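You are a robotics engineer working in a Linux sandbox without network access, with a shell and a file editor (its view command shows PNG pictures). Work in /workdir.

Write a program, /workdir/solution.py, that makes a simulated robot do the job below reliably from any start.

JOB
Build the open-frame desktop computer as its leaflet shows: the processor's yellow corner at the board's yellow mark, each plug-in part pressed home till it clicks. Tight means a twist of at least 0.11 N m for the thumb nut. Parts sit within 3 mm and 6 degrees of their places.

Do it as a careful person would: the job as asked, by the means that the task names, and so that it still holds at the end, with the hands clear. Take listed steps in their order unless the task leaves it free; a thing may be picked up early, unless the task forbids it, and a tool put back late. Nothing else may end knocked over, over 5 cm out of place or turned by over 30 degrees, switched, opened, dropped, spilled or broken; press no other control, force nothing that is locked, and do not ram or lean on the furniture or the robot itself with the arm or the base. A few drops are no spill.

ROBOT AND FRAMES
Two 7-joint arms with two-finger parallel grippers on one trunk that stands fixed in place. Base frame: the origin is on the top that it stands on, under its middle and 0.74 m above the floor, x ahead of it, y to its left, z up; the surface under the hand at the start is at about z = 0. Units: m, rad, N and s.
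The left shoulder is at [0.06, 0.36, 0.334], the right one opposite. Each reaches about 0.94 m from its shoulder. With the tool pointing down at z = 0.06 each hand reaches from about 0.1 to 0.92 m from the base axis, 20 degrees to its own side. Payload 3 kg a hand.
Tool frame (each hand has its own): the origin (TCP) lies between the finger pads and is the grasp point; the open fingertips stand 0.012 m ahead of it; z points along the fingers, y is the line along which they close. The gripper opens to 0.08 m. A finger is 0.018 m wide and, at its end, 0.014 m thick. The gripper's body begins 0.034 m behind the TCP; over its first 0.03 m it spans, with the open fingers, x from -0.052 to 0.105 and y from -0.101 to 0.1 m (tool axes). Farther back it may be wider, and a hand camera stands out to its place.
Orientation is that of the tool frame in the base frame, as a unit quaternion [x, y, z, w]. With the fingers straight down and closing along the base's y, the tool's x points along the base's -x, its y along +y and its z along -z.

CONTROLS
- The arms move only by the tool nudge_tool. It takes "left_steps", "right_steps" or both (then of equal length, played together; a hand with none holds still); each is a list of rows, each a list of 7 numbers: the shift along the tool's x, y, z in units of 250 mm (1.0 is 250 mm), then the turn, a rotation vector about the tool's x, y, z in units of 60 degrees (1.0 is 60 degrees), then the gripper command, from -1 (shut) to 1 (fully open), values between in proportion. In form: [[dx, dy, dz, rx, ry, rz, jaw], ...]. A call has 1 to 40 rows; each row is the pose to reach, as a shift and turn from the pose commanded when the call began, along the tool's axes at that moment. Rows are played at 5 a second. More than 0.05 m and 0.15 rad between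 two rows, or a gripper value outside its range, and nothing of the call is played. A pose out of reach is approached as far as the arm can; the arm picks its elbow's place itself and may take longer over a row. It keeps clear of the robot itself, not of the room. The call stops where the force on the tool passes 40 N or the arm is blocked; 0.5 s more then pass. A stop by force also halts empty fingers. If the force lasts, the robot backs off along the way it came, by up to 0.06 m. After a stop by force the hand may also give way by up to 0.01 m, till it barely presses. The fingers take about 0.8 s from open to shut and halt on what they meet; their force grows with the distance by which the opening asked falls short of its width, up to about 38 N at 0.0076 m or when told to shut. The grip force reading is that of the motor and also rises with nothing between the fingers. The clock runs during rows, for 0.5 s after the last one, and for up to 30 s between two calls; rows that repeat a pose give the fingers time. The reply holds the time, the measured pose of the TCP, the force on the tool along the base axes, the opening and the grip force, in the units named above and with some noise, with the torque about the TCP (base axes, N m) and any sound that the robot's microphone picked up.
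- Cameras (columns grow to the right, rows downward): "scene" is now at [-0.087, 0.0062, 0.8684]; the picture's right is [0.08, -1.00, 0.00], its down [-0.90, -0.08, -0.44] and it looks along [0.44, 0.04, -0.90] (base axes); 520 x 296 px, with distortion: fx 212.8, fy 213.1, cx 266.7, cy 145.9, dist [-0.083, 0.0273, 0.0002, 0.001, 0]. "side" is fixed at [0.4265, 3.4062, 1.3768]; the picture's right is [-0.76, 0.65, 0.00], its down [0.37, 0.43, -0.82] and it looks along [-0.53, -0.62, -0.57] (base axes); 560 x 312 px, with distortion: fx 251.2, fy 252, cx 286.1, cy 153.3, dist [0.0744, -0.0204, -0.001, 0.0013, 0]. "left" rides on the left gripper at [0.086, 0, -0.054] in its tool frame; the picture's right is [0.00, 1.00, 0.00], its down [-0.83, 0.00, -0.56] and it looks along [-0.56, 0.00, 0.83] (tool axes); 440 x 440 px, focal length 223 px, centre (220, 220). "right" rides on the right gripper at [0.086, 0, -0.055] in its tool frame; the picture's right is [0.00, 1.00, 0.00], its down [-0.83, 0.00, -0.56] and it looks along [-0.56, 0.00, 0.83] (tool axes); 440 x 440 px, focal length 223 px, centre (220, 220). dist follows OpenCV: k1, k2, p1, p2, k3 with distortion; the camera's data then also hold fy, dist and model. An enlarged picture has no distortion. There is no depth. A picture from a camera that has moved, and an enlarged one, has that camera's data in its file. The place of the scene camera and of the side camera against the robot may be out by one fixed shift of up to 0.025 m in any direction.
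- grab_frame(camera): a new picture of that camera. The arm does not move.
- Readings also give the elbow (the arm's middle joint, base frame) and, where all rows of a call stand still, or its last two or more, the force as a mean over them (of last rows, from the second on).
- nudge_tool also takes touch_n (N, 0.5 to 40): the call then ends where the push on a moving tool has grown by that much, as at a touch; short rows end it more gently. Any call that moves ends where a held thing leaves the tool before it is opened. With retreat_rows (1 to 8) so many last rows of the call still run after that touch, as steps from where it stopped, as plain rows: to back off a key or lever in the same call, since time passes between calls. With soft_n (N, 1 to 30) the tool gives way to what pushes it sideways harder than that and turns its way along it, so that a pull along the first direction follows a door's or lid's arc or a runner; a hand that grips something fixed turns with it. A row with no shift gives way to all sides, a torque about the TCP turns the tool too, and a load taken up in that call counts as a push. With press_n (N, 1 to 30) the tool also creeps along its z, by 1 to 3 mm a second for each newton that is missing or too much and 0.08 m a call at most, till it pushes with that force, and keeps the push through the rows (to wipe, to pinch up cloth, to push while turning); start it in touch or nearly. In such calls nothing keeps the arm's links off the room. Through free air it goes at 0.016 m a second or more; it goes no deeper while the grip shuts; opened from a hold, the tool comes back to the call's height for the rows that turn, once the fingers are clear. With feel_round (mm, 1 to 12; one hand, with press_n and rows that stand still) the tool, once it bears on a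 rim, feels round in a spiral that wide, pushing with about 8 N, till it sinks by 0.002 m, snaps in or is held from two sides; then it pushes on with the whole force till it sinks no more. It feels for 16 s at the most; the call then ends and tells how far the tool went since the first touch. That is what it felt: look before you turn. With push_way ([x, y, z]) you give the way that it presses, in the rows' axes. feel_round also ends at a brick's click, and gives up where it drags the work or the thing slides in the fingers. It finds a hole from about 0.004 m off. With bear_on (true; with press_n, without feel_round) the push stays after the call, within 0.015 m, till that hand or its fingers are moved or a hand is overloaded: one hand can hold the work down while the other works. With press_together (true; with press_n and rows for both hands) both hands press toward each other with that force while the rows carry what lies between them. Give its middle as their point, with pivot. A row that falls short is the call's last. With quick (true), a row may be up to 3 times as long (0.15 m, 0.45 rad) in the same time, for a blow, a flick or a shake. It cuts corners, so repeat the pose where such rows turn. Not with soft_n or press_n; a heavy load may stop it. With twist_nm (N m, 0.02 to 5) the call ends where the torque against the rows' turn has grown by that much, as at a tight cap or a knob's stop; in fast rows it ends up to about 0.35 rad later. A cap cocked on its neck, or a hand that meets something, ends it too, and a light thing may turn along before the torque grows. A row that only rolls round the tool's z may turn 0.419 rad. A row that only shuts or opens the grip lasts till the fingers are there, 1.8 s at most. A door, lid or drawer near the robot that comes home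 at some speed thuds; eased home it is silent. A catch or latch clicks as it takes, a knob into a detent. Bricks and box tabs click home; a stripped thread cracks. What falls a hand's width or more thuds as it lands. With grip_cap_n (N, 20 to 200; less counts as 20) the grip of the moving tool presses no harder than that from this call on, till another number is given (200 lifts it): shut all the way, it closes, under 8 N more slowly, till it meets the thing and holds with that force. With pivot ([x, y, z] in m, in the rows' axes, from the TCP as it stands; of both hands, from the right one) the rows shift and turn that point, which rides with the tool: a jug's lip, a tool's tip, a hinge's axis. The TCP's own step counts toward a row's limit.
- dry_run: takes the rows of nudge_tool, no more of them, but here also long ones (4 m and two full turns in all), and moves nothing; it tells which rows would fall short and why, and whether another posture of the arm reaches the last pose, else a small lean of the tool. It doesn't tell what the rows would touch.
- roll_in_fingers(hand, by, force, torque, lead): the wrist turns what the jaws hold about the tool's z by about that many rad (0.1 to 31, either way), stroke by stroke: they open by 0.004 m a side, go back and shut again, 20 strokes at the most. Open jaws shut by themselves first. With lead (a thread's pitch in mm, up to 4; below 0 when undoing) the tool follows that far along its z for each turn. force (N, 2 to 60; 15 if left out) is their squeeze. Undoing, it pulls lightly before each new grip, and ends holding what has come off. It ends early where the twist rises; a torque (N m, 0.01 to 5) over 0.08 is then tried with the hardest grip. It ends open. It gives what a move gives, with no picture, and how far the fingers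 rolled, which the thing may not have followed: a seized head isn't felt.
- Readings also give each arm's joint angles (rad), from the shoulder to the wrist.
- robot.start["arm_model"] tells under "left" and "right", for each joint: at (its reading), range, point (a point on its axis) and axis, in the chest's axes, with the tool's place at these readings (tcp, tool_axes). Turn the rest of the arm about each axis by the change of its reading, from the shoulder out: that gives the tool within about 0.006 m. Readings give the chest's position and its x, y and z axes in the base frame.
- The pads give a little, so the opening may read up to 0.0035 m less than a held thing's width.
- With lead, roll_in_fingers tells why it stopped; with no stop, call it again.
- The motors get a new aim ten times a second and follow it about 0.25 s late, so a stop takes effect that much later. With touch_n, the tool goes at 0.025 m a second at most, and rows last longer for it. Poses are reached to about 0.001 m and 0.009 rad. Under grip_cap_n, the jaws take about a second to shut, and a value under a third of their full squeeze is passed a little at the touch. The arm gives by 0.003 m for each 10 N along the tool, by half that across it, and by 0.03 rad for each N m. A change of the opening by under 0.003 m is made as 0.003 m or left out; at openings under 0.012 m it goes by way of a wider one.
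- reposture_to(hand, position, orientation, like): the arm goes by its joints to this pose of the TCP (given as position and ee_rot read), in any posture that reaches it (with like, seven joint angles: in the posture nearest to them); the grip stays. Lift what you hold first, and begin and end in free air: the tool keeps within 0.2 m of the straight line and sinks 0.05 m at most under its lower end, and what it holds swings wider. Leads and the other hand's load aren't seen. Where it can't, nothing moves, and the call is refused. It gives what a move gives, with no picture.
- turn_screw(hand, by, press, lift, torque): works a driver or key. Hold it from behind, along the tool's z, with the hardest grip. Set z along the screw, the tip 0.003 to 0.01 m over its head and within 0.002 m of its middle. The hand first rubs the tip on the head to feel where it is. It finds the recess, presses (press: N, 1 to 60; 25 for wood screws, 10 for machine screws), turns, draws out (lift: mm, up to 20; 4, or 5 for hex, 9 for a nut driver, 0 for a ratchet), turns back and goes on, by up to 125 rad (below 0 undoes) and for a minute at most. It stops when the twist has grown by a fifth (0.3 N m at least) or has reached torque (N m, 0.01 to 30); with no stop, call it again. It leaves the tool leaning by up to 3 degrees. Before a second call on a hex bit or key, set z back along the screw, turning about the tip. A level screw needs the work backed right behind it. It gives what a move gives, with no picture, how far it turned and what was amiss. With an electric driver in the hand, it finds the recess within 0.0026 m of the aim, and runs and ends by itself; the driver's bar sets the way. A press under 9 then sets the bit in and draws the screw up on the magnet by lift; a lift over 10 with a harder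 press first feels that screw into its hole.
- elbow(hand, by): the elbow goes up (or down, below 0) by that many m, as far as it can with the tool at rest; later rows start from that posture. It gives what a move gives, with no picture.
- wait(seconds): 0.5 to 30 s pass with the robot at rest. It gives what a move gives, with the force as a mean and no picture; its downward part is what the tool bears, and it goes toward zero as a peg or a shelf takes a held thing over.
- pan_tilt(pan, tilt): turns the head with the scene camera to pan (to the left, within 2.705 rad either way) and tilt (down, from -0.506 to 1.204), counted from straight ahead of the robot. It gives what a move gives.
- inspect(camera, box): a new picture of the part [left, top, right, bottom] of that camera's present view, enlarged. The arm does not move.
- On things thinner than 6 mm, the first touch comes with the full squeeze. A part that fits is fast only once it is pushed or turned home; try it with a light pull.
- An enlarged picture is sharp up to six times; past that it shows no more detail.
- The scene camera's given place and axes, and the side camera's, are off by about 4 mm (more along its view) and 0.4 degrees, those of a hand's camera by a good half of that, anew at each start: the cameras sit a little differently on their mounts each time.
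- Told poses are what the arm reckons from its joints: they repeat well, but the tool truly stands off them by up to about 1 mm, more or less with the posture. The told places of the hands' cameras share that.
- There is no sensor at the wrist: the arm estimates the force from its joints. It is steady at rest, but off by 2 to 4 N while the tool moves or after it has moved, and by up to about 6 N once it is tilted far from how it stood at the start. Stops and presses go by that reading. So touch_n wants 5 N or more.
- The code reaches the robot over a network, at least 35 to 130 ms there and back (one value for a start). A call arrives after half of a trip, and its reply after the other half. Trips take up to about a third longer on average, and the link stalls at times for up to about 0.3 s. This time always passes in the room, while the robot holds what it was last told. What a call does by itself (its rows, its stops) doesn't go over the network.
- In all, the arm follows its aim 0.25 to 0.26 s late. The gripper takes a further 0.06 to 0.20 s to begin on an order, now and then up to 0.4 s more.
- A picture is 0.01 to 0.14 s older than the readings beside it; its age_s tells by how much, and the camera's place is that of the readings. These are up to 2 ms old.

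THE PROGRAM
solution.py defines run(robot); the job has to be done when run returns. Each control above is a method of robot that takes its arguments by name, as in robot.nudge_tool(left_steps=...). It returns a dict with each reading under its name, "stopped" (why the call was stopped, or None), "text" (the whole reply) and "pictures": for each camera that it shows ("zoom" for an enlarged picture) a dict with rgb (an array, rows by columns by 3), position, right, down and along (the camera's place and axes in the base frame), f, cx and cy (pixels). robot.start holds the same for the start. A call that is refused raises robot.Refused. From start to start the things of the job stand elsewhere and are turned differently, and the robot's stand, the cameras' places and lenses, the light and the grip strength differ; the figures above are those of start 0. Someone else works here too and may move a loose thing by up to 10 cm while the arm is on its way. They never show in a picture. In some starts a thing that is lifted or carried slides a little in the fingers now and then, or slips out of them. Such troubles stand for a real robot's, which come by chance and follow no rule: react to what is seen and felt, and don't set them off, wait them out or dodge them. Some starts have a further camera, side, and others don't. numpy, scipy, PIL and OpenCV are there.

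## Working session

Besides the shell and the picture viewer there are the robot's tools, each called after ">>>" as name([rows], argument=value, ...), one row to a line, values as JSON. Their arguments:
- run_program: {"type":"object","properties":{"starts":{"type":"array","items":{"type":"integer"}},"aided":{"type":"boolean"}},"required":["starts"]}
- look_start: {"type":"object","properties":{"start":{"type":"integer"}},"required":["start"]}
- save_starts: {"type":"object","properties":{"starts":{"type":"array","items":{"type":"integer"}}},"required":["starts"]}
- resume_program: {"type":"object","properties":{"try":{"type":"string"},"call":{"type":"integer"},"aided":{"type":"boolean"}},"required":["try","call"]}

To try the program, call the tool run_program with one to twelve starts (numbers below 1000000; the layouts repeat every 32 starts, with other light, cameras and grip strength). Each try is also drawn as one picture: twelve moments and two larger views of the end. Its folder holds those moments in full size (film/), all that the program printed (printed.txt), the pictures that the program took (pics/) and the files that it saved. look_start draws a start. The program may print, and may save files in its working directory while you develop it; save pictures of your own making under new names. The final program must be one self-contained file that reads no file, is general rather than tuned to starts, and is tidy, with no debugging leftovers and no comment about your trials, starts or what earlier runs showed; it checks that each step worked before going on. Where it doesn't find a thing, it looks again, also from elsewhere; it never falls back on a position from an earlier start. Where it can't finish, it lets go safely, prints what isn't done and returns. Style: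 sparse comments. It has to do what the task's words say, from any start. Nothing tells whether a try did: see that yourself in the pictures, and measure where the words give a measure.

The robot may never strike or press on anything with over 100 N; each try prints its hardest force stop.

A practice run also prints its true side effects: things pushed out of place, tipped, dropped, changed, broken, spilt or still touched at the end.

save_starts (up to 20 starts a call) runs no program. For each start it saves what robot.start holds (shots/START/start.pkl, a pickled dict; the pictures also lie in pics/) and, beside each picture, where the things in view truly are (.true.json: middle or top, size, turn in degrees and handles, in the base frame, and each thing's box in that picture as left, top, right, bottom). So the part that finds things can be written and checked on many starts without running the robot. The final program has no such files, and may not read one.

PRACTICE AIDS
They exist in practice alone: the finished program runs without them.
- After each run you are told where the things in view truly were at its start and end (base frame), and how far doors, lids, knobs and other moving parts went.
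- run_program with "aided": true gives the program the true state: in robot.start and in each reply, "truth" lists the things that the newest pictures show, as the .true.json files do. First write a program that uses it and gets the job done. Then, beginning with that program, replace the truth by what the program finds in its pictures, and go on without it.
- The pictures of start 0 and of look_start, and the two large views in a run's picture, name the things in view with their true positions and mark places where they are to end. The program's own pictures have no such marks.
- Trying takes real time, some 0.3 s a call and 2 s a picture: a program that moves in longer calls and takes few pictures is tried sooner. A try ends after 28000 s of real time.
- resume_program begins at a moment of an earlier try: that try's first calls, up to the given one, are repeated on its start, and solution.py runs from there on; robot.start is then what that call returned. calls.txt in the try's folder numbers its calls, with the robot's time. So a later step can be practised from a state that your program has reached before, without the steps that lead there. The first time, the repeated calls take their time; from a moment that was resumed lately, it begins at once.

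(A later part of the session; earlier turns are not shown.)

```bash
cd /workdir && cat dev/p2_stray.py dev/p3_arm.py; cat wrap.py mk.py dev/ed.py
```

```text
# ---------------------------------------------------------------- finding a part that may lie any way up

class Relief:
    """The heights of the known things, on a grid over the bench."""
    GRAIN = 2.0

    def __init__(self, things, bounds):
        self.origin = bounds[0]
        x, y = np.meshgrid(*(np.arange(a, b, self.GRAIN) for a, b in bounds.T), indexing='ij')
        self.points = np.stack([x, y, 0 * x], -1)
        for shape, T in things:
            corners = apply(T, shape.points)[:, :2]
            under = ((self.points[..., :2] > corners.min(0)) & (self.points[..., :2] < corners.max(0))).all(-1)
            eye = np.r_[corners.mean(0), 1e5]
            rays = unit(self.points[under] * (1, 1, 0) - eye)
            far = shape.cast(apply(inv(T), eye), rays @ T[:3, :3])[0]
            self.points[under, 2] = np.maximum(self.points[under, 2], eye[2] + rays[:, 2] * far)
        self.heights = cv2.erode(self.points[..., 2].astype(np.float32), np.ones((3, 3)))

    def gap(self, P):
        """How far each set of points could sink."""
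        i, j = np.moveaxis(np.round((P[..., :2] - self.origin) / self.GRAIN).astype(int), -1, 0)
        return (P[..., 2] - self.heights[i.clip(0, len(self.heights) - 1), j.clip(0, self.heights.shape[1] - 1)]).min(-1)


@functools.lru_cache(None)
def skin(part):
    """Points spread over the part, from its middle, with their paints and their normals scaled by area."""
    half, rows = part.shape.half, []
    counts = np.ceil(2 * half / np.sqrt(half @ np.roll(half, 1) / 28)).astype(int).clip(2)
    for axis, side in itertools.product(range(3), (-1, 1)):
        cuts = [(2 * np.arange(n) + 1 - n) / n * h if k != axis else [0] for k, (n, h) in enumerate(zip(counts, half))]
        way, cell = side * np.eye(3)[axis], np.delete(2 * half / counts, axis).prod()
        rays = unit(np.array(list(itertools.product(*cuts))) - 1e5 * way)
        far, paint, _ = part.shape.cast(part.shape.middle + 1e5 * way, rays)
        rows += [np.r_[1e5 * way + d * ray, cell * way, p] for d, ray, p in zip(far, rays, paint) if np.isfinite(d)]
    rows = np.array(rows, np.float32)
    return rows[:, :3], rows[:, 3:6], rows[:, 6].astype(int)


class Trace:
    """Where in a view each of a part's paints shows, unexplained by the known things, in patches of its size."""

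    def __init__(self, view, part):
        sight, self.view = Sight(view), view
        uv = np.stack(np.meshgrid(*(np.arange(0, n, 2.0) for n in view.size)), -1)
        tones, under = sight.at(uv)
        under = np.where(KNOWN[under], under, PAINTS.index('black'))
        other = np.min([np.where(cv2.dilate(np.uint8(under == p), np.ones((5, 5))), paint_distance(tones, p), 6)
                        for p in np.unique(under)], 0)
        self.far = sight.far[sight.cell(uv)]
        self.maps = np.zeros((len(PAINTS), *under.shape), np.float32)
        for p in np.unique(part.shape.paint[KNOWN[part.shape.paint]]):
            self.maps[p] = np.clip((other - paint_distance(tones, p)) / 4, -1, 1) * min(1.0, 0.4 + norm(TONES[p, 1:]))
        if FINS in part.shape.paint:
            self.maps[FINS] = 0.6 * cv2.morphologyEx(np.float32(likeness(tones, FINS, under)), cv2.MORPH_OPEN, np.ones((8, 8)))
        span = 3.5 * np.sqrt(np.sort(part.shape.half)[1:].prod())
        side = int(span * view.f / norm(view.on_level(view.size / 2, 10) - view.T[:3, 3])) | 1
        for shows in self.maps:
            sprawl = cv2.blur(np.maximum(shows, 0), (side, side))
            shows *= np.where(shows > 0, np.clip(1.5 - sprawl / 0.3, 0, 1), 1)

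    def cells(self, P):
        """The points' places in the maps, and whether they are in sight."""
        uv = self.view.project(P)
        j, i = np.moveaxis((uv / 2 + 0.5).astype(int).clip(0, np.array(self.far.shape[::-1]) - 1), -1, 0)
        return i, j, self.view.inside(uv) & (norm(P - self.view.T[:3, 3], axis=-1) < self.far[i, j] + 6)


def traces_on(relief, traces, part):
    """The places where the part's paints show most."""
    P = relief.points + (0, 0, 1.5 * part.shape.half.min())
    total, count = np.zeros(P.shape[:2]), 0.7
    for trace in traces:
        i, j, seen = trace.cells(P)
        total, count = total + seen * trace.maps.max(0)[i, j], count + seen
    size = int(np.sort(part.shape.half)[1] / relief.GRAIN) * 2 + 1
    heat = cv2.GaussianBlur(total / count * (P[..., 2] < 110), (0, 0), size / 3)
    tops = np.argwhere(heat >= cv2.dilate(heat, np.ones((2 * size + 1, 2 * size + 1))))
    return [P[i, j] for i, j in sorted(tops, key=lambda ij: -heat[ij[0], ij[1]])[:6] if heat[i, j] > 0.25 * heat.max()]


def shown(traces, part, R, middles):
    """How well the part's paints show if it is turned by each of R about each of these middles."""
    points, normals, paints = skin(part)
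    P, total = points @ R.transpose(0, 2, 1) + middles[:, None], 0.0
    for trace in traces:
        i, j, seen = trace.cells(P)
        area = np.maximum(0, (unit(trace.view.T[:3, 3] - middles)[:, None] @ R)[:, 0] @ normals.T)
        total += (seen * area * trace.maps[paints, i, j]).sum(1)
    return total / (np.abs(normals).sum() / 6 * max(1, len(traces)))


def settle(relief, traces, part, place, reach, count=1500):
    """Lets many poses round the place compete; gives the best for each way up as (score, pose)."""
    traces = [trace for trace in traces if trace.cells(place + (0, 0, 20))[2]][:4]
    rng, lying = np.random.default_rng(0), Rotation.from_matrix([T[:3, :3] for T in ANY_WAY])

    def judged(turns, spots):
        R = turns.as_matrix().astype(np.float32)
        middles = spots - np.outer(relief.gap(skin(part)[0] @ R.transpose(0, 2, 1) + spots[:, None] * (1, 1, 0)), (0, 0, 1))
        unlikely = 0.006 * np.abs(spots[:, 2]) + 0.03 * (1 - np.abs(R[:, 2]).max(1)) ** 0.5
        return shown(traces, part, R, middles) - unlikely, middles

    turns = Rotation.from_rotvec(np.outer(rng.uniform(0, 7, 3 * count), (0, 0, 1))) * lying[rng.integers(6, size=3 * count)]
    turns = Rotation.from_rotvec(rng.normal(size=(3 * count, 3)) * rng.choice((0, 0.3), (3 * count, 1))) * turns
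    spots = np.r_[place[:2], 0] + rng.normal(size=(3 * count, 3)) * (reach / 2, reach / 2, 0)
    for spread in 0.2 * 0.72 ** np.arange(8):
        scores, _ = judged(turns, spots)
        ups = (turns.as_matrix()[:, 2] @ lying.as_matrix()[:, 2].T).argmax(1)
        best = np.concatenate([ids[np.argsort(-scores[ids])[:int(100 * spread) + 2]] for ids in map(np.flatnonzero, ups == np.c_[:6])])
        heirs, noise = np.resize(best, count), rng.normal(size=(count, 6)) * spread * (np.c_[:count] >= len(best))
        noise *= rng.random((count, 6)) < 0.6
        turns = Rotation.from_rotvec(noise[:, :3] * min(2, 35 / part.radius + 0.4)) * turns[heirs]
        spots = spots[heirs] + noise[:, 3:] * (20 + part.radius / 4)
    turns, spots = turns[:len(best)], spots[:len(best)]
    (scores, middles), found = judged(turns, spots), []
    for k in np.argsort(-scores):
        T = pose(*middles[k]) @ twist(np.r_[0, 0, 0, turns[k].as_rotvec(degrees=True)]) @ pose(*-part.shape.middle)
        if all(T[2, :3] @ other[2, :3] < 0.9 for _, other in found):
            found.append((scores[k], T))
    return found


def flattened(relief, part, T):
    """The pose next to T in which the part lies level on what is under it."""
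    middle, up = apply(T, part.shape.middle), np.eye(3)[np.abs(T[2, :3]).argmax()] * np.sign(T[2, :3])
    if part.turns == 0 and abs(T[2, 2]) < 0.7:
        up = unit(T[2, :3] * (1, 1, 0))
    turn = Rotation.align_vectors([(0, 0, 1)], [T[:3, :3] @ up])[0].as_rotvec(degrees=True)
    T = pose(*middle) @ twist(np.r_[0, 0, 0, turn]) @ pose(*-middle) @ T
    return shifted(T, z=-relief.gap(apply(T, np.vstack([part.shape.points, part.shape.middle + skin(part)[0]]))))


def pin_down(relief, views, part, place, hints=()):
    """The part's pose from close views of the place, with a score; `hints` are poses that it may well have."""
    traces, starts, options = [Trace(view, part) for view in views], [], []
    found = settle(relief, traces, part, place, 6 + part.radius / 3)
    for guess in [T for score, T in found[:4] if score > 0.5 * found[0][0]]:
        for T in [guess] + [guess @ turn for turn in part.rivals if (guess @ turn)[2, :3] @ guess[2, :3] > 0.7]:
            level = flattened(relief, part, T)
            starts.append((T, (3, 3, 0), (3, 3, 3, 6, 6, 5), 0))
            if near(level @ pose(*part.shape.middle), T @ pose(*part.shape.middle), 7, 25):
                starts.append((level, (3, 3, 0), (3, 3, 0.4, 0, 0, 5), 0.06))
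    starts += [(T, (6, 6, 6), (3, 3, 3, 2, 2, 3), 0.04) for T in hints]
    for T, spans, free, bonus in starts:
        middle, spin = apply(T, part.shape.middle), min(5.0, 130 / part.radius)
        guesses = [turned(T, middle, rz=k * spin) for k in range(-3, 4) if part.turns or abs(T[2, 2]) < 0.9 or k == 0]
        fit = search(part.shape, guesses, views, grid(spans, 1.5), free, 'table', 1.6, pose(*middle))
        paints = shown(traces, part, fit.T[None, :3, :3], apply(fit.T, [part.shape.middle]))[0]
        paints = np.clip(paints, 0.3 if part in DRAB else -1, 1.2)
        options.append((fit.score + bonus + 0.5 * paints - 0.3 * off_colour(part.shape, fit.T, views), fit.T))
        log('    option', paints, fit.score, options[-1][0], bonus, show(fit.T))  #dbg
    return max(options, key=lambda option: option[0], default=(0, None))


# ---------------------------------------------------------------- arm postures and paths

MOUNT = pose(86.0, 0, -54.5) @ pose(ry=-34.1) @ pose(rz=90)
SHOULDERS = np.array([(60.0, 360.0), (60.0, -360.0)])
ELBOW_PLAY = 25  # the robot may set its elbow this far from where it was asked to
HAND_BALLS = np.array([(0, y, -68, 38) for y in (-68, -23, 23, 68)] + [(82, 0, -66, 33), (45, 0, -88, 22), (-38, 0, -63, 26)]
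                      + [(0, y, -9, 21) for y in (-48, -16, 16, 48)], float)


def hand_down(x, y, z, yaw=0.0, lean=0.0):
    """Fingers down, the camera toward the robot at yaw 0; a lean of 34 has the camera look straight down."""
    return pose(x, y, z, rz=yaw) @ pose(ry=180 + lean)


def beads(a, b, radius):
    n = int(norm(np.subtract(b, a)) / radius) + 2
    return np.c_[np.linspace(a, b, n), np.full(n, radius)]


STAND = np.vstack([beads((5, 0, 120), (-160, 0, 830), 22), beads((-80, 0, 100), (42, 0, 100), 35),
                   [(0, 0, 30, 54), (-120, 0, 890, 75)]]
                  + [np.r_[beads((x, y, 110), (x, y, 260), 78), beads((x - 5, y, 35), (x - 80, y, 35), 80)]
                     for x, y in SHOULDERS])


class Chain:
    """One arm's kinematics, with balls that cover its links."""

    def __init__(self, model, chest):
        self.at, self.limits = np.array(model['at']), np.array(model['range'])
        self.points = P = apply(chest, 1000 * np.array(model['point']))
        self.axes = A = unit(np.array(model['axis']))
        tool = pose(*(1000 * np.array(model['tcp'])))
        tool[:3, :3] = Rotation.from_matrix(np.array(model['tool_axes']).T).as_matrix()
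        self.tool = chest @ tool
        self.K = np.array([np.cross(np.eye(3), a) for a in A])
        fore = A[4] * np.sign(A[4] @ (P[4] - P[3]))
        balls = [(0, P[0] + s * A[1], 62) for s in (-55, 55)]
        balls += [(2, P[0] + t * (P[2] - P[0]), 60) for t in (0.3, 0.55, 0.8)]
        balls += [(2, P[3] + s * A[3], 62) for s in (-55, 55)]
        balls += [(4, P[4] - d * fore, 60) for d in (320, 250, 190)]
        balls += [(4, P[4] - d * fore + s * A[5], r) for d, r in ((125, 42), (62, 46), (0, 52)) for s in (-55, 55)]
        balls += [(6, apply(self.tool, (0, 0, -d)), 48) for d in (250, 187, 125)]
        balls += [(6, apply(self.tool, b[:3]), b[3]) for b in HAND_BALLS]
        self.link, self.middles, self.radii = (np.array(column) for column in zip(*balls))

    def links(self, Q):
        d = (np.atleast_2d(Q) - self.at)[..., None, None]
        L = np.tile(np.eye(4), (len(d), 7, 1, 1))
        L[..., :3, :3] += np.sin(d) * self.K + (1 - np.cos(d)) * (self.K @ self.K)
        L[..., :3, 3] = self.points - (L[..., :3, :3] @ self.points[..., None])[..., 0]
        for i in range(1, 7):
            L[:, i] = L[:, i - 1] @ L[:, i]
        return L

    def tools(self, Q):
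        return self.links(Q)[:, 6] @ self.tool

    def balls(self, Q, load=()):
        load = np.reshape(load, (-1, 4))
        L = self.links(Q)[:, np.r_[self.link, np.full(len(load), 6)]]
        middles = np.vstack([self.middles, apply(self.tool, load[:, :3])])
        return (L[..., :3, :3] @ middles[..., None])[..., 0] + L[..., :3, 3], np.r_[self.radii, load[:, 3]]

    def solve(self, T, Q, swing=None, rounds=45):
        """Joint angles for T from each seed in Q; `swing` asks for the elbow that far out of the upright plane."""
        Q = np.array(Q, float)
        swing = np.full(len(Q), np.nan) if swing is None else swing
        side = unit(np.cross((0, 0, 1), T[:3, 3] - 200 * T[:3, 2] - self.points[0]))
        for i in range(rounds + 1):
            L = self.links(Q)
            F = L[:, 6] @ self.tool
            a = (L[..., :3, :3] @ self.axes[..., None])[..., 0]
            p = (L[..., :3, :3] @ self.points[..., None])[..., 0] + L[..., :3, 3]
            error = np.c_[(T[:3, 3] - F[:, :3, 3]) / 300,
                          Rotation.from_matrix(T[:3, :3] @ F[:, :3, :3].transpose(0, 2, 1)).as_rotvec()]
            if i == rounds:
                return Q, norm(error, axis=1) < 1.5e-3
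            asked = np.isfinite(swing) * (0.4 if i < rounds - 10 else 0.0)
            row = (np.cross(a, p[:, 3:4] - p) @ side) * (np.arange(7) < 3) / 300 * asked[:, None]
            J = np.concatenate([np.cross(a, F[:, None, :3, 3] - p) / 300, a, row[..., None]], 2)
            error = np.c_[error, asked * (np.nan_to_num(swing) - (p[:, 3] - self.points[0]) @ side) / 300]
            for _ in range(2):
                step = np.linalg.solve(J @ J.transpose(0, 2, 1) + 2e-4 * np.eye(7), J @ error[..., None])[..., 0]
                stuck = ((Q <= self.limits[:, 0] + 0.03) & (step < 0)) | ((Q >= self.limits[:, 1] - 0.03) & (step > 0))
                if not stuck.any():
                    break
                J = J * ~stuck[..., None]
            step *= np.minimum(1, 0.4 / (norm(step, axis=1, keepdims=True) + 1e-9))
            Q = np.clip(Q + step, self.limits[:, 0] + 0.03, self.limits[:, 1] - 0.03)

    def postures(self, T, near, spare=0):
        way = T[:3, 3] - 200 * T[:3, 2] - self.points[0]
        heading = np.arctan2(way[1], way[0]) * self.axes[0, 2]
        seeds = [(s, heading, 0.25, 0, 2.3, 0, 0.9, roll) for s in (0, -90, 90, -190, 190) for roll in (-2.6, -0.8, 1.0)]
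        loose = np.vstack([near, np.random.default_rng(spare).uniform(*self.limits.T, (spare, 7))])
        seeds = np.vstack([seeds, np.c_[np.full(len(loose), np.nan), loose]])
        Q, solved = self.solve(T, seeds[:, 1:], seeds[:, 0])
        mirrored = Q[solved & (np.abs(Q[:, 2]) > 1.6)] * (1, -1, 1, 1, 1, 1, 1)
        if len(mirrored):
            mirrored[:, [0, 2]] -= np.pi * np.sign(mirrored[:, [0, 2]])
            Q, solved = (np.concatenate(pair) for pair in zip((Q, solved), self.solve(T, mirrored, rounds=6)))
        return Q[solved]

    def strain(self, Q):
        margin = np.minimum(Q - self.limits[:, 0], self.limits[:, 1] - Q)
        wanted = np.array([0.3, 0.3, 0.3, 0.14, 0.3, 0.3, 0.3])
        elbow = self.balls(Q)[0][:, 5:7, 2].mean(1)
        flipped = np.clip(np.abs(Q[:, 4]) - 0.6, 0, 1.2) * np.clip(1.5 - Q[:, 5] / 0.6, 0, 2)
        return (3 * (np.maximum(0, 1 - margin / wanted) ** 2).sum(1) + 0.35 * np.abs(Q[:, [2, 4]]).sum(1)
                + np.maximum(0, 560 - elbow) / 200 + 2 * flipped)

    def line(self, q, T, splits=4):
        """Joint angles that take the tool from q straight to T, if there are such."""
        (end,), (solved,) = self.solve(T, [q], rounds=20)
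        start, middle = self.tools([q, (q + end) / 2])
        half = start @ twist(untwist(inv(start) @ T) / 2)
        if solved and near(middle, half, 4, 3):
            return [end]
        first = splits and self.line(q, half, splits - 1)
        second = first and self.line(first[-1], T, splits - 1)
        return first + second if second else None


def box_distance(P, T, half):
    d = np.abs(apply(inv(T), P)) - half
    return norm(np.maximum(d, 0), axis=-1) + np.minimum(d.max(-1), 0)


def ball_distance(P, balls):
    square = (P * P).sum(-1)[..., None] + (balls[:, :3] ** 2).sum(1) - 2 * P @ balls[:, :3].T
    return (np.sqrt(np.maximum(square, 0)) - balls[:, 3]).min(-1)


class Space:
    """What an arm has to keep off: the room's boxes, the things' boxes, the robot's stand and the other arm."""

    def __init__(self, chain, room, things, other, load=()):
        self.chain, self.room, self.things, self.load = chain, room, things, load
        self.balls = np.vstack([STAND, np.reshape(other, (-1, 4))])

    def clearances(self, Q, in_transit=True):
        """How far the arm keeps off the robot, the room and the things."""
        B, r = self.chain.balls(Q, self.load)
        P, r = B[:, 2:], r[2:]
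        hand = len(self.chain.radii) - len(HAND_BALLS) - 2
        own = ball_distance(P[:, 5:], self.balls) - r[5:] - 20 * (np.arange(5, len(r)) < hand + 7)
        far = ball_distance(P[:, :5], self.balls[np.abs(self.balls[:, 1] - self.chain.points[0, 1]) > 1]) - r[:5]
        upper = norm(P[:, hand - 3:, None] - B[:, None, :5], axis=-1).min(2) - 60 - r[hand - 3:]
        wrist = norm(P[:, 8:hand, None] - B[:, None, :3], axis=-1).min(2) - 90 - r[8:hand]
        free = np.min([box_distance(P, *b) for b in self.room], 0) - r - ELBOW_PLAY * (np.arange(len(r)) < 8)
        low = np.min([P[..., 2]] + [box_distance(P, *b) for b in self.things], 0) - r
        if not in_transit:
            own, free, low = own[:, :hand - 5], free[:, :hand + 7], low[:, :hand]
        return np.c_[np.hstack([own, far, upper, wrist]).min(1), free.min(1), low.min(1)]

    def clearance(self, Q, in_transit=True):
        return self.clearances(Q, in_transit).min(1)

    def path(self, a, b, attempt=0):
        """A way from a to b that comes close to anything only near an end that lies as close."""
        ends, rng = np.array([a, b]), np.random.default_rng(attempt)
        slack = self.clearances(ends) - 2

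        def clear_part(start, end):
            line = np.linspace(start, end, int(np.abs(end - start).max() / 0.03) + 2)
            margin = (slack + (24 - 11 * attempt) * norm(line[:, None] - ends, axis=-1)[..., None]).min(1)
            clear = (self.clearances(line) > np.minimum(margin, 18)).all(1)
            return line[:np.argmin(np.r_[clear, False])], clear.all()

        if clear_part(a, b)[1]:
            return [a, b]
        trees, (low, high) = [[(a, None)], [(b, None)]], self.chain.limits.T
        low = np.fmin(low + (0.45, 0.58, 0.7, 0.5, 0.2, 0.2, 0.1), ends.min(0))
        high = np.fmax(high - (0.45, 0.5, 0.7, 0.1, 0.2, 0.5, 0.1), ends.max(0))
        for k in range(900):
            middle = a + rng.uniform() * (b - a)
            aim = np.clip(middle + rng.normal(size=7) * min(1.2, 0.15 + k / 150), low, high)
            tips = []
            for tree in (trees if k % 2 else trees[::-1]):
                node = min(tree, key=lambda n: norm(n[0] - aim))
                line, whole = clear_part(node[0], aim)
                if not whole and len(line) < 6:
                    break
                aim = aim if whole else line[-3]
                tree.append((aim, node))
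                tips.append(tree[-1])
            if len(tips) == 2 and whole:
                halves = [[], []]
                for half, node in zip(halves, tips if k % 2 else tips[::-1]):
                    while node:
                        half.append(node[0])
                        node = node[1]
                return shortened(halves[0][::-1] + halves[1][1:], lambda start, end: clear_part(start, end)[1])
        return None


def shortened(path, passable):
    for _ in range(2):
        points = [q for a, b in zip(path, path[1:]) for q in np.linspace(a, b, 4)[:-1]] + [path[-1]]
        path, i = [points[0]], 0
        while i < len(points) - 1:
            i = next((j for j in range(len(points) - 1, i + 1, -1) if passable(points[i], points[j])), i + 1)
            path.append(points[i])
        path = path[::-1]
    return path


import sys,glob,tokenize,io,ast
W=120
def wrap(src):
    lines=src.split('\n'); toks=list(tokenize.generate_tokens(io.StringIO(src).readline)); stack=[]; cands={}
    for a,t in zip([None]+toks,toks):
        if stack and a and a.end[0]==t.start[0]:
            kind=None
            if t.string=='for': kind=0
            elif a.string==',': kind=1
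            elif t.string in('if','and','or'): kind=1
            elif t.string in('+','-','*','@','/') and (a.type in(tokenize.NAME,tokenize.NUMBER) or a.string in ')]') and t.start[1]>a.end[1]: kind=2+(t.string in '*@/')
            if kind is not None: cands.setdefault(t.start[0]-1,[]).append((len(stack),kind,a.end[1],t.start[1],stack[-1]))
        if t.string in('(','[','{') and t.type==tokenize.OP: stack.append(t.end[1])
        if t.string in(')',']','}') and t.type==tokenize.OP: stack.pop()
    for i,l in reversed(list(enumerate(lines))):
        if len(l)>W and not l.endswith('#dbg'):
            c=[(d,k,abs(e-0.72*len(l)),e,s,ind) for d,k,e,s,ind in cands.get(i,[]) if e<=W and ind+len(l)-s<=W]
            if not c: print('CANNOT',l); continue
            d,k,_,e,s,ind=min(c); lines[i:i+1]=[l[:e],' '*ind+l[s:]]; print(lines[i]); print(lines[i+1])
    return '\n'.join(lines)
for f in sorted(glob.glob('dev/p[0-9]_*.py')):
    s=open(f).read(); n=wrap(s); assert ast.dump(ast.parse(s))==ast.dump(ast.parse(n)); 
    if len(sys.argv)>1: open(f,'w').write(n)
"""mk.py final | mk.py dev [main.py] [TRY LABEL]"""
import sys,glob,base64,pickle,re
parts=sorted(glob.glob('dev/p[0-9]_*.py'))
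src=''.join(open(p).read() for p in parts)
if sys.argv[1]=='final':
    src=''.join(l for l in src.splitlines(True) if not l.rstrip().endswith('#dbg'))
    src=src.rstrip()+'\n'
else:
    src+='\n'+open('dev/dev.py').read()+'\nSTATE = None\n'
    if len(sys.argv)>4:
        d=open(f'runs/{sys.argv[3]}/ck_{sys.argv[4]}.pk','rb').read()
        src+='STATE = base64.b64decode(%r)\n'%base64.b64encode(d).decode(); print('try',sys.argv[3],'call',pickle.loads(d)[0])
    src+=open('dev/'+sys.argv[2]).read()
open('solution.py','w').write(src); compile(src,'solution.py','exec')
def sub(p,*pairs):
    p='/workdir/dev/'+p; s=open(p).read()
    for a,b in pairs:
        assert s.count(a)==1,(p,a,s.count(a)); s=s.replace(a,b)
    open(p,'w').write(s)
def cut(p,a,b,new):
    p='/workdir/dev/'+p; s=open(p).read(); i=s.index(a); j=s.index(b,i) if b else len(s)
    open(p,'w').write(s[:i]+new+s[j:])
```

```bash
cd /workdir && cat dev/p4_hand.py
```

```text
# ---------------------------------------------------------------- one arm with its hand and camera

# Stretches of a pad's outline: both ends and the way out of the pad.
PAD_EDGES = np.array([((8.8, 2.5, 9.3), (8.8, 8, 9.3), (0, 0, 1)), ((8.8, 9.5, 7.5), (8.8, 9.5, -3), (0, 1, 0)),
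                      ((-8, 2.5, -6.2), (-8, 7, -6.2), (0, 0, -1)), ((-0.6, 8.1, -6.2), (-6.6, 8.1, -6.2), (0, 1, 0))])


@functools.lru_cache(None)
def hand_shape(opening):
    camera, stalk = [(93, -49), (71, -62), (85, -85), (108, -70)], [(20, -88), (25, -102), (75, -66), (82, -80)]
    solids = [box(-21, 21, -101, 101, -125, -34, 'finger'), box(-52, -20, -17, 17, -82, -45, 'finger')]
    solids += [Solid([(x, y, z) for x, z in side for y in (-16, 16)], 'finger') for side in (camera, stalk)]
    outline = [(9, 0, 12), (9, 14, 12), (9, 0, -5), (10.5, 25, -22), (10.5, 25, -34), (10.5, 11, -34)]
    return Shape(solids + [Solid([(a * x, side * (opening / 2 + y), z) for x, y, z in outline for a in (-1, 1)], 'finger')
                           for side in (-1, 1)], step=4)


@functools.lru_cache(None)
def finger_shape(opening):
    return Shape(hand_shape(opening).solids[-2:], step=4)


def clearance(shape, T, things):
    """How far the shape at pose T keeps off these (shape, pose) pairs, counted up to 6 mm."""
    least, back = 6.0, inv(T)
    middles = apply(back, [S[:3, :3] @ other.middle + S[:3, 3] for other, S in things])
    for apart, (other, S) in zip(shape.distance(middles), things):
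        if apart < other.radius + least:
            corners = apply(inv(S) @ T, shape.points)
            low, high = corners.min(0) - least, corners.max(0) + least
            if (low < other.middle + other.half).all() and (high > other.middle - other.half).all():
                edges = other.edges[:, other.edges[2] > low[2]].T
                least = min(least, other.distance(corners).min(), shape.distance(apply(back @ S, edges)).min(initial=least))
    return least


def camera_pose(picture):
    T = pose(*(1000 * np.array(picture['position'])))
    T[:3, :3] = Rotation.from_matrix(np.c_[picture['right'], picture['down'], picture['along']]).as_matrix()
    return T


def pad_shift(view, tool, opening):
    """How far the dark finger pads seem to stand off their place, in the tool's axes, and how well they showed."""
    ends = np.array([(edge + np.outer((1, 1, 0), (0, opening / 2, 0))) * (1, side, 1) for edge in PAD_EDGES for side in (-1, 1)])
    a, b, out = (view.project(apply(tool, P)) for P in (ends[:, 0], ends[:, 1], ends[:, 0] + ends[:, 2]))
    across = unit(b - a) @ np.array([[0.0, 1.0], [-1.0, 0.0]])
    across = (across * np.sign((across * (out - a)).sum(1, keepdims=True)))[:, None]
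    points, best = np.linspace(ends[:, 0], ends[:, 1], 8), np.zeros(3)
    for span, grain, step in (10, 0.8, 3.0), (1.6, 0.2, 1.2), (0.4, 0.05, 1.0):
        shifts = best + grid((span, span, 1.4 * span), grain) @ MOUNT[:3, :3].T
        uv = view.project(apply(tool, points[:, :, None] + shifts))
        inner, outer = (view.sample(uv + k * step * across, 0.7 * step)[..., 0] for k in (-1, 1))
        rise = (np.exp(outer) - np.exp(inner)).mean(0)
        if step > 2:
            scores = (np.clip(outer - inner, -0.4, 0.6) - 0.3 * inner).mean((0, 1))
        else:
            scores = (rise / (np.abs(rise).max(1, keepdims=True) + 2)).mean(0)
        best = shifts[scores.argmax()]
    return best, scores.max()


def hand_looking(eye, target, yaw=0.0):
    along = unit(np.subtract(target, eye))
    right = unit(np.cross(pose(rz=yaw)[:3, 0], along))
    T = pose(*eye)
    T[:3, :3] = np.c_[right, np.cross(along, right), along]
    return T @ inv(MOUNT)


class Arm:
    """`T` is the tool's measured pose, `aim` its commanded one, `camera` the camera's true pose on the tool."""

    def __init__(self, robot, side, bench):
        self.robot, self.side, self.bench = robot, side, bench
        self.chain = Chain(robot.start['arm_model'][side], pose(*(1000 * np.array(robot.start['chest position']))))
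        self.home = hand_down(260, self.chain.points[0, 1], 480)
        self.jaw, self.other, self.attitude = 80.0, None, self.home
        self.read(robot.start)
        self.aim = self.T
        self.camera = inv(self.T) @ camera_pose(robot.start['pictures'][side])

    def read(self, reply):
        def value(name):
            return np.array(reply[f'{self.side}_{name}'], float)
        self.T = pose(*(1000 * value('position')))
        self.T[:3, :3] = Rotation.from_quat(value('ee_rot')).as_matrix()
        self.q, self.width = value('joint angles'), 1000 * float(value('grip_width'))
        self.force, self.moment, self.squeeze = value('contact_force'), value('moment'), float(value('finger_force'))
        self.stopped, self.text = reply['stopped'], reply['text']
        heard = ' '.join(line for line in self.text.split('\n') if line.startswith('heard'))
        self.bench.clicks += heard.count('snap') - heard.count('pop')

    @property
    def balked(self):
        """The last move fell short, and not for a light touch."""
        return any(words in self.text for words in ('out of reach', 'was blocked', 'passed its limit'))

    @property
    def held(self):
        return next((thing for thing in self.bench.things if thing.on is self), None)

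    def play(self, rows, **options):
        """Runs through rows of (pose, opening); tells whether it got to the end."""
        steps = [[*(untwist(inv(self.aim) @ T) / np.repeat([250, 60], 3)).tolist(), float(jaw) / 40 - 1] for T, jaw in rows]
        self.read(self.robot.nudge_tool(**{self.side + '_steps': steps}, **options))
        poses, self.jaw = [self.aim] + [T for T, _ in rows], rows[-1][1]
        arrived = not self.stopped and 'out of reach' not in self.text
        if "row's line" in self.text:
            line = [a @ twist(k * untwist(inv(a) @ b)) for a, b in zip(poses, poses[1:]) for k in np.linspace(0, 1, 30)]
            self.aim = min(line, key=lambda T: norm((T - self.T) * (60, 60, 60, 1)))
        else:
            self.aim = poses[-1] if arrived and 'press_n' not in options else self.T
        self.check_hold()
        return arrived

    def check_hold(self, least=0.7):
        """The fingers let go of whatever else they have shut on, once the part has left them."""
        if self.held and self.jaw == 0 and (self.width < least or 'left the tool' in self.text):
            if self.width > 0.7:
                self.open_to(loosened(self.width))
            raise Lost

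    def rows(self, a, b, step=25.0):
        d = untwist(inv(a) @ b)
        n = int(max(norm(d[:3]) / step, norm(d[3:]) / 6)) + 1
        return [(a @ twist(d * (k + 1) / n), self.jaw) for k in range(n)]

    def move(self, *goals, step=25.0, **options):
        rows = [row for a, b in zip((self.aim, *goals), goals) for row in self.rows(a, b, step)]
        return all(self.play(rows[i:i + 40], **options) for i in range(0, len(rows), 40))

    def open_to(self, opening):
        self.play([(self.aim, min(opening, 80.0))])

    @property
    def grip(self):
        return Grip(inv(self.held.local), self.width + 1)

    @property
    def load(self):
        return self.held.part.balls(self.held.local) if self.held else ()

    def space(self, other=None, hands=True):
        """With the other arm at the joint angles `other`; its hand counts only with `hands`."""
        P, r = self.other.chain.balls(self.other.q if other is None else other, self.other.load)
        count = None if hands else len(self.chain.radii) - len(HAND_BALLS) - 1
        return Space(self.chain, self.bench.room, self.bench.boxes(), np.c_[P[0], r][:count], self.load)

    def posture(self, T, space, in_transit=True, thorough=True):
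        """The least awkward joint angles for T, with their cost."""
        best = np.inf, None
        for spare in (0, 60, 300) if thorough else (0,):
            Q = self.chain.postures(T, self.q, spare)
            if len(Q):
                free = space.clearance(Q, in_transit)
                cramped = np.maximum(0, 30 - free) / 15 + np.maximum(0, 15 - free) / 1.5
                cost = self.chain.strain(Q) + cramped + 0.1 * np.abs(Q - self.q).max(1)
                cost[free < 0] = np.inf
                best = min(best, (cost.min(), Q[cost.argmin()]), key=lambda pair: pair[0])
            if best[0] < 3:
                break
        return best

    def go(self, T, q=None):
        """A planned move through free air."""
        space = self.space()
        q = self.posture(T, space)[1] if q is None else q
        if q is None:
            return False
        for attempt in range(3):
            self.rise(40 * attempt)
            path = space.path(self.q, q, attempt)
            if path and self.follow(path, T):
                return True
            if path and self.stopped == 'leant':
                break
        log('go failed', self.side, show(T), path is None)  #dbg
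        return False

    def reposture(self, T, q):
        self.read(self.robot.reposture_to(hand=self.side, position=(T[:3, 3] / 1000).tolist(), like=q.tolist(),
                                          orientation=Rotation.from_matrix(T[:3, :3]).as_quat().tolist()))

    def swing(self, q, T=None, splits=3):
        """One move by the joints, in shorter steps if the robot won't take it at once; tells whether it got there."""
        goal, start, self.stopped = self.chain.tools(q)[0] if T is None else T, (self.T, self.q), None
        try:
            self.reposture(goal, q)
        except self.robot.Refused:
            if splits and np.abs(q - self.q).max() > 0.15 and self.swing((self.q + q) / 2, None, splits - 1):
                return self.swing(q, T, splits - 1)
            needed = self.held or T is not None
            return needed and not self.stopped and near(goal, self.T, 80, 30) and self.move(goal, touch_n=14)
        if self.stopped and 'leant on' in self.text:
            with contextlib.suppress(self.robot.Refused):
                self.reposture(*start)
            self.stopped = 'leant'
        self.aim = self.T if self.stopped else goal
        self.check_hold()
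        return not self.stopped

    def follow(self, path, T):
        stops = [q for a, b in zip(path, path[1:]) for q in np.linspace(a, b, int(np.abs(b - a)[:6].max() / 1.2) + 2)[1:]]
        return all(self.swing(q) or not self.stopped for q in stops[:-1]) and self.swing(stops[-1], T)

    def lifted(self, T, q, space, least=0.0, way=(0, 0, 1)):
        """The first pose on the way up from T that is clear of all things, with its joint angles."""
        best = -np.inf, T, q
        for height in np.arange(least, least + 141, 10):
            above = shifted(T, *(height * np.array(way)))
            (q,), (solved,) = self.chain.solve(above, [q], rounds=12)
            free = space.clearance(q)[0] - height / 40
            if solved and free > best[0]:
                best = free, above, q
            if not solved or free + height / 40 > 20:
                break
        return best

    def glide(self, *goals):
        """Short straight moves through free air that keep the arm's posture."""
        for T in goals:
            path = self.chain.line(self.q, T)
            if not (path and self.follow([self.q, *path], T)):
                log('glide failed', self.side, show(T), path is None)  #dbg
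                return False
        return True

    def rise(self, least=0.0):
        outward = unit(min(self.aim[:2, 3] - SHOULDERS, key=norm))
        for way in (0, 0, 1), (*(0.7 * outward), 0.7):
            free, above, _ = self.lifted(self.aim, self.q, self.space(), least, way)
            if gap(above, self.aim)[0] > 1:
                self.glide(above)
            if free > 0:
                break

    def park(self):
        places = [shifted(self.home, x, 0, z) for x, z in ((0, 0), (90, 20), (170, -60))]
        if gap(self.T, self.home)[0] > 20 and not any(self.go(T) for T in places):
            raise Trouble(f'the {self.side} arm found no way back')

    def look(self, zoom=1.0, at=None):
        middle = np.array([220.0, 220.0])
        if at is not None:
            P = apply(inv(self.T @ MOUNT), at)
            middle = np.clip(middle + 223 * P[:2] / max(P[2], 1), 220 / zoom, 440 - 220 / zoom)
        frame = np.clip(np.r_[middle - 220 / zoom, middle + 220 / zoom], 0, 440)
        self.read(self.robot.wait(seconds=0.5))
        self.check_hold()
        picture = self.robot.inspect(camera=self.side, box=frame.tolist())['pictures']['zoom']
        view = View(picture, self.T @ self.camera)
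        for arm in self, self.other:
            view.moving[arm] = (finger_shape if arm is self else hand_shape)(round(arm.width)), arm.T
            if arm.held:
                view.moving[arm.held] = arm.held.part.shape, arm.held.T
        return view

    def calibrate(self):
        """Finds where the camera truly sits from a picture of the fingers."""
        self.open_to(50)
        found = []
        for lean in 0, -12, 10, -25:
            if self.go(self.home @ pose(ry=lean)):
                shift, score = pad_shift(self.look(2.1, apply(self.T, (4, 0, 2))), self.T, self.width)
                log('calibration', self.side, shift, score)  #dbg
                found += [shift] * int(score > 0.6)
                agreed = [other for other in found if norm(other - shift) < 0.6]
                if len(agreed) > 1:
                    self.camera = shifted(self.camera, *-np.mean(agreed, 0))
                    return
        raise Trouble(f'the {self.side} camera does not show the fingers well enough')

    def frame_on(self, points, margin):
        """A picture that just takes in these points."""
        P = apply(inv(self.T @ MOUNT), points)
        uv = P[:, :2] / np.maximum(P[:, 2:], 20)
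        low, high = np.maximum(uv.min(0), -0.98), np.minimum(uv.max(0), 0.98)
        half = (high - low).max() / 2 + margin / np.median(P[:, 2])
        view = self.look(np.clip(0.98 / half, 1, 6), apply(self.T @ MOUNT, 100 * np.r_[(low + high) / 2, 1]))
        view.close = True
        return view
```

```bash
cd /workdir && cat dev/p5_bench.py
```

```text
# ---------------------------------------------------------------- what is where

# How many there are of each loose part, and the score with which one usually shows.
LOOSE = {CARD: (1, 0.8), FAN: (1, 0.9), DRIVE: (1, 1.0), PAD: (1, 0.8), PROCESSOR: (1, 1.05), SINK: (1, 0.95),
         BUTTON: (1, 0.8), NUT: (4, 1.15), SPACER: (4, 1.15)}


class Thing:
    """A part at a pose; it rides with the thing or arm that it is `on`."""

    def __init__(self, part, T, on=None):
        self.part, self.local, self.on = part, T, on
        self.fitted, self.doubtful, self.origin = False, False, T

    @property
    def T(self):
        return self.local if self.on is None else self.on.T @ self.local

    @property
    def middle(self):
        return apply(self.T, self.part.shape.middle)

    @property
    def points(self):
        return apply(self.T, self.part.shape.points)

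    def put(self, T, on):
        self.local, self.on = rigid(T if on is None else inv(on.T) @ T), on


class Bench:
    def __init__(self, robot):
        self.robot, self.things, self.room, self.clicks, self.sweeps = robot, [], [], 0, 0
        self.refused, self.barren = [], []  # tool poses that came to nothing; places where a part only seemed to be
        self.arms = [Arm(robot, side, self) for side in ('left', 'right')]
        self.arms[0].other, self.arms[1].other = self.arms[::-1]
        self.bounds = np.array([(-120.0, -760.0), (760.0, 760.0)])
        self.frame = self.board = self.holder = None
        self.footing = self.add(FOOTING, pose())

    def add(self, part, T, on=None):
        self.things.append(Thing(part, T, on))
        return self.things[-1]

    def standing(self, *but):
        return [(thing.part.shape, thing.T) for thing in self.things if thing not in but and not isinstance(thing.on, Arm)]

    def walls(self):
        return [(Shape([box(*np.outer(half, (-1, 1)).ravel(), 'any')], 1e4), T) for T, half in self.room]

    def boxes(self):
        return [(T @ pose(*shape.middle), shape.half) for shape, T in self.standing() if shape not in (LEAFLET.shape, FOOTING.shape)]

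    def dress(self, views, *but):
        """Tells the views what stands in them, leaving out what is to be looked for."""
        for view in views:
            view.others = self.standing(*but, *view.moving) + [pair for key, pair in view.moving.items() if key not in but]
        return views

    def use(self, arm):
        if not arm.other.held:
            arm.other.park()

    # ---- the first look round

    def head_view(self, frame):
        picture = self.robot.inspect(camera='scene', box=frame)['pictures']['zoom']
        return View(picture, camera_pose(picture))

    def overview(self):
        """The head camera gives the walls and the three big things."""
        self.room = [(pose(1200, 0, 0), np.array([560, 2000, 2000])), (pose(0, -1020, 0), np.array([2000, 500, 2000]))]
        for arm in self.arms:
            arm.calibrate()
        for pan, tilt in (0, 1.05), (0.12, 0.95), (-0.12, 1.15):
            self.robot.pan_tilt(pan=pan, tilt=tilt)
            near, wide = self.head_view([105, 70, 415, 246]), self.head_view([40, 0, 480, 250])
            found = {part: self.big_thing(part, near) for part in (FRAME, BOARD, STOCKED)}
            leaflet = search(LEAFLET.shape, [pose(540, 0, 0, rz=-90)], [wide], grid((160, 260, 0), 6),
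                             (8, 8, 15, 0.5, 0.5, 1), 'any', 6)
            log('overview', [(p.name, round(s, 2), show(T)) for p, (s, T) in found.items()], leaflet.score, show(leaflet.T))  #dbg
            if min(score for score, _ in found.values()) > 0.35 and leaflet.score > 0.45:
                break
        else:
            raise Trouble('the frame, the board, the card holder or the leaflet was not found')
        wide.others = [(LEAFLET.shape, leaflet.T)]
        mat = search(MAT.shape, [shifted(leaflet.T, 180)], [wide], grid((60, 60, 0), 6), (8, 8, 15, 0.1, 0.1, 0.5), 'any', 6)
        self.frame, self.board = self.add(FRAME, found[FRAME][1]), self.add(BOARD, found[BOARD][1])
        self.holder = self.add(HOLDER, found[STOCKED][1])
        for part, T in IN_HOLDER:
            self.add(part, T, self.holder)
        self.leaflet = self.add(LEAFLET, pose(*leaflet.T[:2, 3], rz=-90))
        self.mat = pose(*mat.T[:2, 3])
        self.furnish()

    def big_thing(self, part, view):
        sight = Sight(view)
        T = TopView(sight, 5, self.bounds).matches(part, pose(), 1)[0][1]
        T[2, 3] = BOARD_ON_STAND if part is BOARD else 0
        fits = [refine(part.shape, T @ pose(rz=turn), [view], (8, 8, 0.1, 0.1, 0.1, 3), 'table', reach=(6, 4, 3, 2))
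                for turn in (0, 90, 180, 270)]
        return max(((fit.score + 0.5 * sight.painted(part.shape, fit.T)[0], fit.T) for fit in fits), key=lambda pair: pair[0])

    def furnish(self):
        """The walls stand behind the leaflet and along the mat's right edge; the bench's far left is taken."""
        foot, y = self.leaflet.T[0, 3], self.mat[1, 3]
        self.room = [(pose(foot + 675, 0, 0), np.array([500, 2000, 2000])), (pose(0, y - 1122, 0), np.array([2000, 500, 2000])),
                     (pose(0, y + 1120, 0), np.array([2000, 500, 200])),
                     (pose(*self.leaflet.T[:2, 3], ry=27) @ pose(60, 0, 148), np.array([62, 212, 152]))]
        self.bounds = np.array([(-60, y - 630), (foot + 180, y + 610)])

    def shift_all(self, x, y):
        for thing in self.frame, self.board, self.holder, self.leaflet:
            thing.put(shifted(thing.T, x, y), None)
        self.mat = shifted(self.mat, x, y)
        self.furnish()

    def sweep(self):
        """Pictures from above that cover the bench, each time from other places."""
        (x0, y0), (x1, y1) = self.bounds
        views, phase, self.sweeps = [], self.sweeps, self.sweeps + 1
        for arm in self.arms:
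            self.use(arm)
            side = np.sign(arm.home[1, 3])
            rows = [y for y in np.linspace(y0 + 150, y1 - 150, 5 + phase % 2) if y * side > 0]
            for k, y in enumerate(sorted(rows, key=abs)):
                for x in np.linspace(x0 + 170, x1 - 230, 2 + phase % 2)[::1 if k % 2 else -1]:
                    for pull in 0.4, 0.6, 0.8:
                        eye = (x + pull * (340 - x), y + pull * (250 * side - y), 470 - 40 * (phase % 3))
                        if arm.go(hand_looking(eye, (x, y, 0), 25 * (phase % 3 and (-1) ** phase))):
                            views.append(arm.look(2.0))
                            break
        return views

    def look_down(self, place, height=430.0, span=200.0, turn=0.0, aside=(0, 0)):
        """A picture from above that takes in `span` round the place."""
        stretch = {arm: abs(norm(arm.chain.points[0, :2] - place[:2]) - 400) for arm in self.arms}
        for arm in sorted(self.arms, key=lambda arm: (bool(arm.held), stretch[arm])):
            self.use(arm)
            for pull in 0.1, 0.35, 0.6, 0.85:
                eye = np.r_[(1 - pull) * place[:2] + pull * np.array([340, 0.55 * arm.home[1, 3]]) + aside, height]
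                if arm.go(hand_looking(eye, place, turn)):
                    return [arm.look(np.clip(0.98 * norm(eye - place) / span, 1, 6))]
        return []

    def survey(self):
        views = self.dress(self.look_down(self.frame.middle), self.frame)
        fit = search(FRAME.shape, [self.frame.T], views, grid((39, 39, 0), 3), (5, 5, 0.1, 0.05, 0.05, 2), 'table', 3)
        if fit.score > 0.4:
            self.shift_all(*(fit.T[:2, 3] - self.frame.T[:2, 3]))
        views = self.sweep()
        for thing, shape in (self.frame, FRAME.shape), (self.board, BOARD.shape), (self.holder, STOCKED.shape):
            self.dress(views, thing, *(t for t in self.things if t.on is thing))
            fit = search(shape, [thing.T], views, grid((15, 15, 0), 3), (5, 5, 0.1, 0.05, 0.05, 2), 'table', 3)
            log('survey', thing.part.name, round(fit.score, 2), show(fit.T), show(thing.T))  #dbg
            thing.put(fit.T, None)
        self.add(REST, shifted(self.board.T, z=-self.board.T[2, 3]))
        leads = {part: [] for part in LOOSE}
        for phase, share in enumerate((0.82, 0.78, 0.66)):
            if self.missing():
                self.gather(self.sweep() if phase else views, leads, share)

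    def missing(self):
        return [part for part, (count, _) in LOOSE.items() if sum(thing.part is part for thing in self.things) < count]

    def gather(self, views, leads, share):
        """Adds the loose parts that show with that share of their usual score, the big ones first."""
        tops = [TopView(Sight(view), 2, self.bounds) for view in self.dress(views)]
        for part in self.missing():
            leads[part] += [lead for top in tops for lead in spot(top, part, part.rests)]
            for score, T in sorted(leads[part], key=lambda lead: -lead[0]):
                middle = apply(T, part.shape.middle)
                if score > share * LOOSE[part][1] and part in self.missing() and self.vacant(part, middle):
                    self.add(part, T)
                    log('found', part.name, round(score, 2), show(T))  #dbg

    def vacant(self, part, middle):
        for thing in self.things:
            if thing.part.body is not None and thing.part is not BOARD and (thing.part, part) != (PAD, PROCESSOR):
                above = apply(inv(thing.T), (*middle[:2], thing.middle[2]))
                if (np.abs(above - thing.part.shape.middle) < thing.part.shape.half + 3).all():
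                    return False
        return not self.on_leaflet(middle)

    def on_leaflet(self, place):
        return place[0] > self.leaflet.T[0, 3] - 2 and abs(place[1] - self.leaflet.T[1, 3]) < 212

    # ---- looking again

    def look_round(self, place, span):
        height = place[2] + np.clip(1.5 * span, 230, 430)
        return self.dress([view for turn in (0, 120, 240)
                           for view in self.look_down(place, height, span, 0, 0.4 * height * pose(rz=turn + 60)[:2, 0])])

    def likely(self, part, T):
        middle = apply(T, part.shape.middle)
        on_robot = FOOTING.shape.distance(middle[None])[0] < 0.8 * part.shape.half.min() + 8 * (part is BUTTON)
        off_bench = (np.abs(middle[:2] - self.bounds.mean(0)) > np.ptp(self.bounds, axis=0) / 2 + 10).any()
        if off_bench or self.on_leaflet(middle) or on_robot and part in DRAB:
            return 0.0
        return 0.8 ** (on_robot + sum(norm(middle - place) < 20 for place in self.barren))

    def leads(self, relief, views, part):
        """The few likeliest poses of a missing part: by its outline if it has little colour, and by its paints."""
        found, traces = [], [Trace(view, part) for view in views]
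        if part in DRAB or part is PROCESSOR:
            for top in [TopView(Sight(view), 2.5, self.bounds) for view in views]:
                found += [(2 * score - 1, T) for score, T in spot(top, part, ANY_WAY)]
        found += [settle(relief, traces, part, place, part.radius / 2 + 8, 400)[0] for place in traces_on(relief, traces, part)]
        found = [(score * self.likely(part, T) ** 3, T) for score, T in found]
        found.sort(key=lambda lead: -lead[0])
        log('leads', part.name, *[np.r_[10 * score, apply(T, part.shape.middle), tilt_of(T)] for score, T in found[:6]])  #dbg
        return [T for score, T in found if score > max(0.1, 0.4 * found[0][0])]

    def seek(self, part, place=None, hints=()):
        """Looks for a missing part: at the poses `hints`, round the place where it was last, then everywhere."""
        relief, tried, leads = Relief(self.standing(), self.bounds), [], list(hints)
        for look in range(0 if place is not None else 3, 6):
            if look:
                views = self.look_round(np.r_[place[:2], 20], 50 + 120 * look) if look < 3 else self.dress(self.sweep())
                dump('seek', self.robot, views, part.shape, pose(), pose())  #dbg
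                leads = self.leads(relief, views, part)
            middles, count = [apply(T, part.shape.middle) for T in leads], len(tried)
            for middle in middles:
                if len(tried) < count + 3 and all(norm(middle - other) > 15 for _, _, other in tried):
                    views = self.look_round(middle, part.radius + 55)
                    guesses = [T for T, other in zip(leads, middles) if norm(middle - other) < 25][:4]
                    score, T = pin_down(relief, views, part, middle, guesses)
                    tried.append((score and score * self.likely(part, T), T, middle if look else middle + 99))
                    dump('pin', self.robot, views, part.shape, np.array(guesses), tried[-1][1])  #dbg
                    if tried[-1][0] > 0.8:
                        break
            score, T, _ = max(tried, key=lambda option: option[0], default=(0, None, None))
            if score > 0.8 - 0.15 * min(look, 1) - 0.03 * look:
                log('FOUND', part.name, score, show(T), apply(T, part.shape.middle))  #dbg
                thing = self.add(part, T @ overturned(part) if part.turns == 0 and T[2, 2] < 0 else T)
                thing.doubtful = score < 0.9
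                return thing
        raise Trouble(f'the {part.name} was not found')

    def find_base(self, base):
        """Looks for the frame, the board or the holder when it is not where it was; tells how far it has moved."""
        for arm in self.arms:
            arm.park()
        for turn in 0, 50, -50:
            views = self.dress(self.look_down(base.middle, 430, 260, turn), base, *(t for t in self.things if t.on is base))
            guesses = [turned(base.T, base.middle, rz=angle) for angle in range(-30, 31, 3)]
            fit = search(base.part.shape, guesses, views, grid((112, 112, 0), 4), (5, 5, 0.1, 0, 0, 2), 'table', 4)
            log('find base', fit.score, show(fit.T))  #dbg
            if fit.score > 0.3:
                moved = sum(gap(base.T, fit.T))
                base.put(fit.T, base.on)
                return moved
        raise Trouble(f'the {base.part.name} was not found')
```

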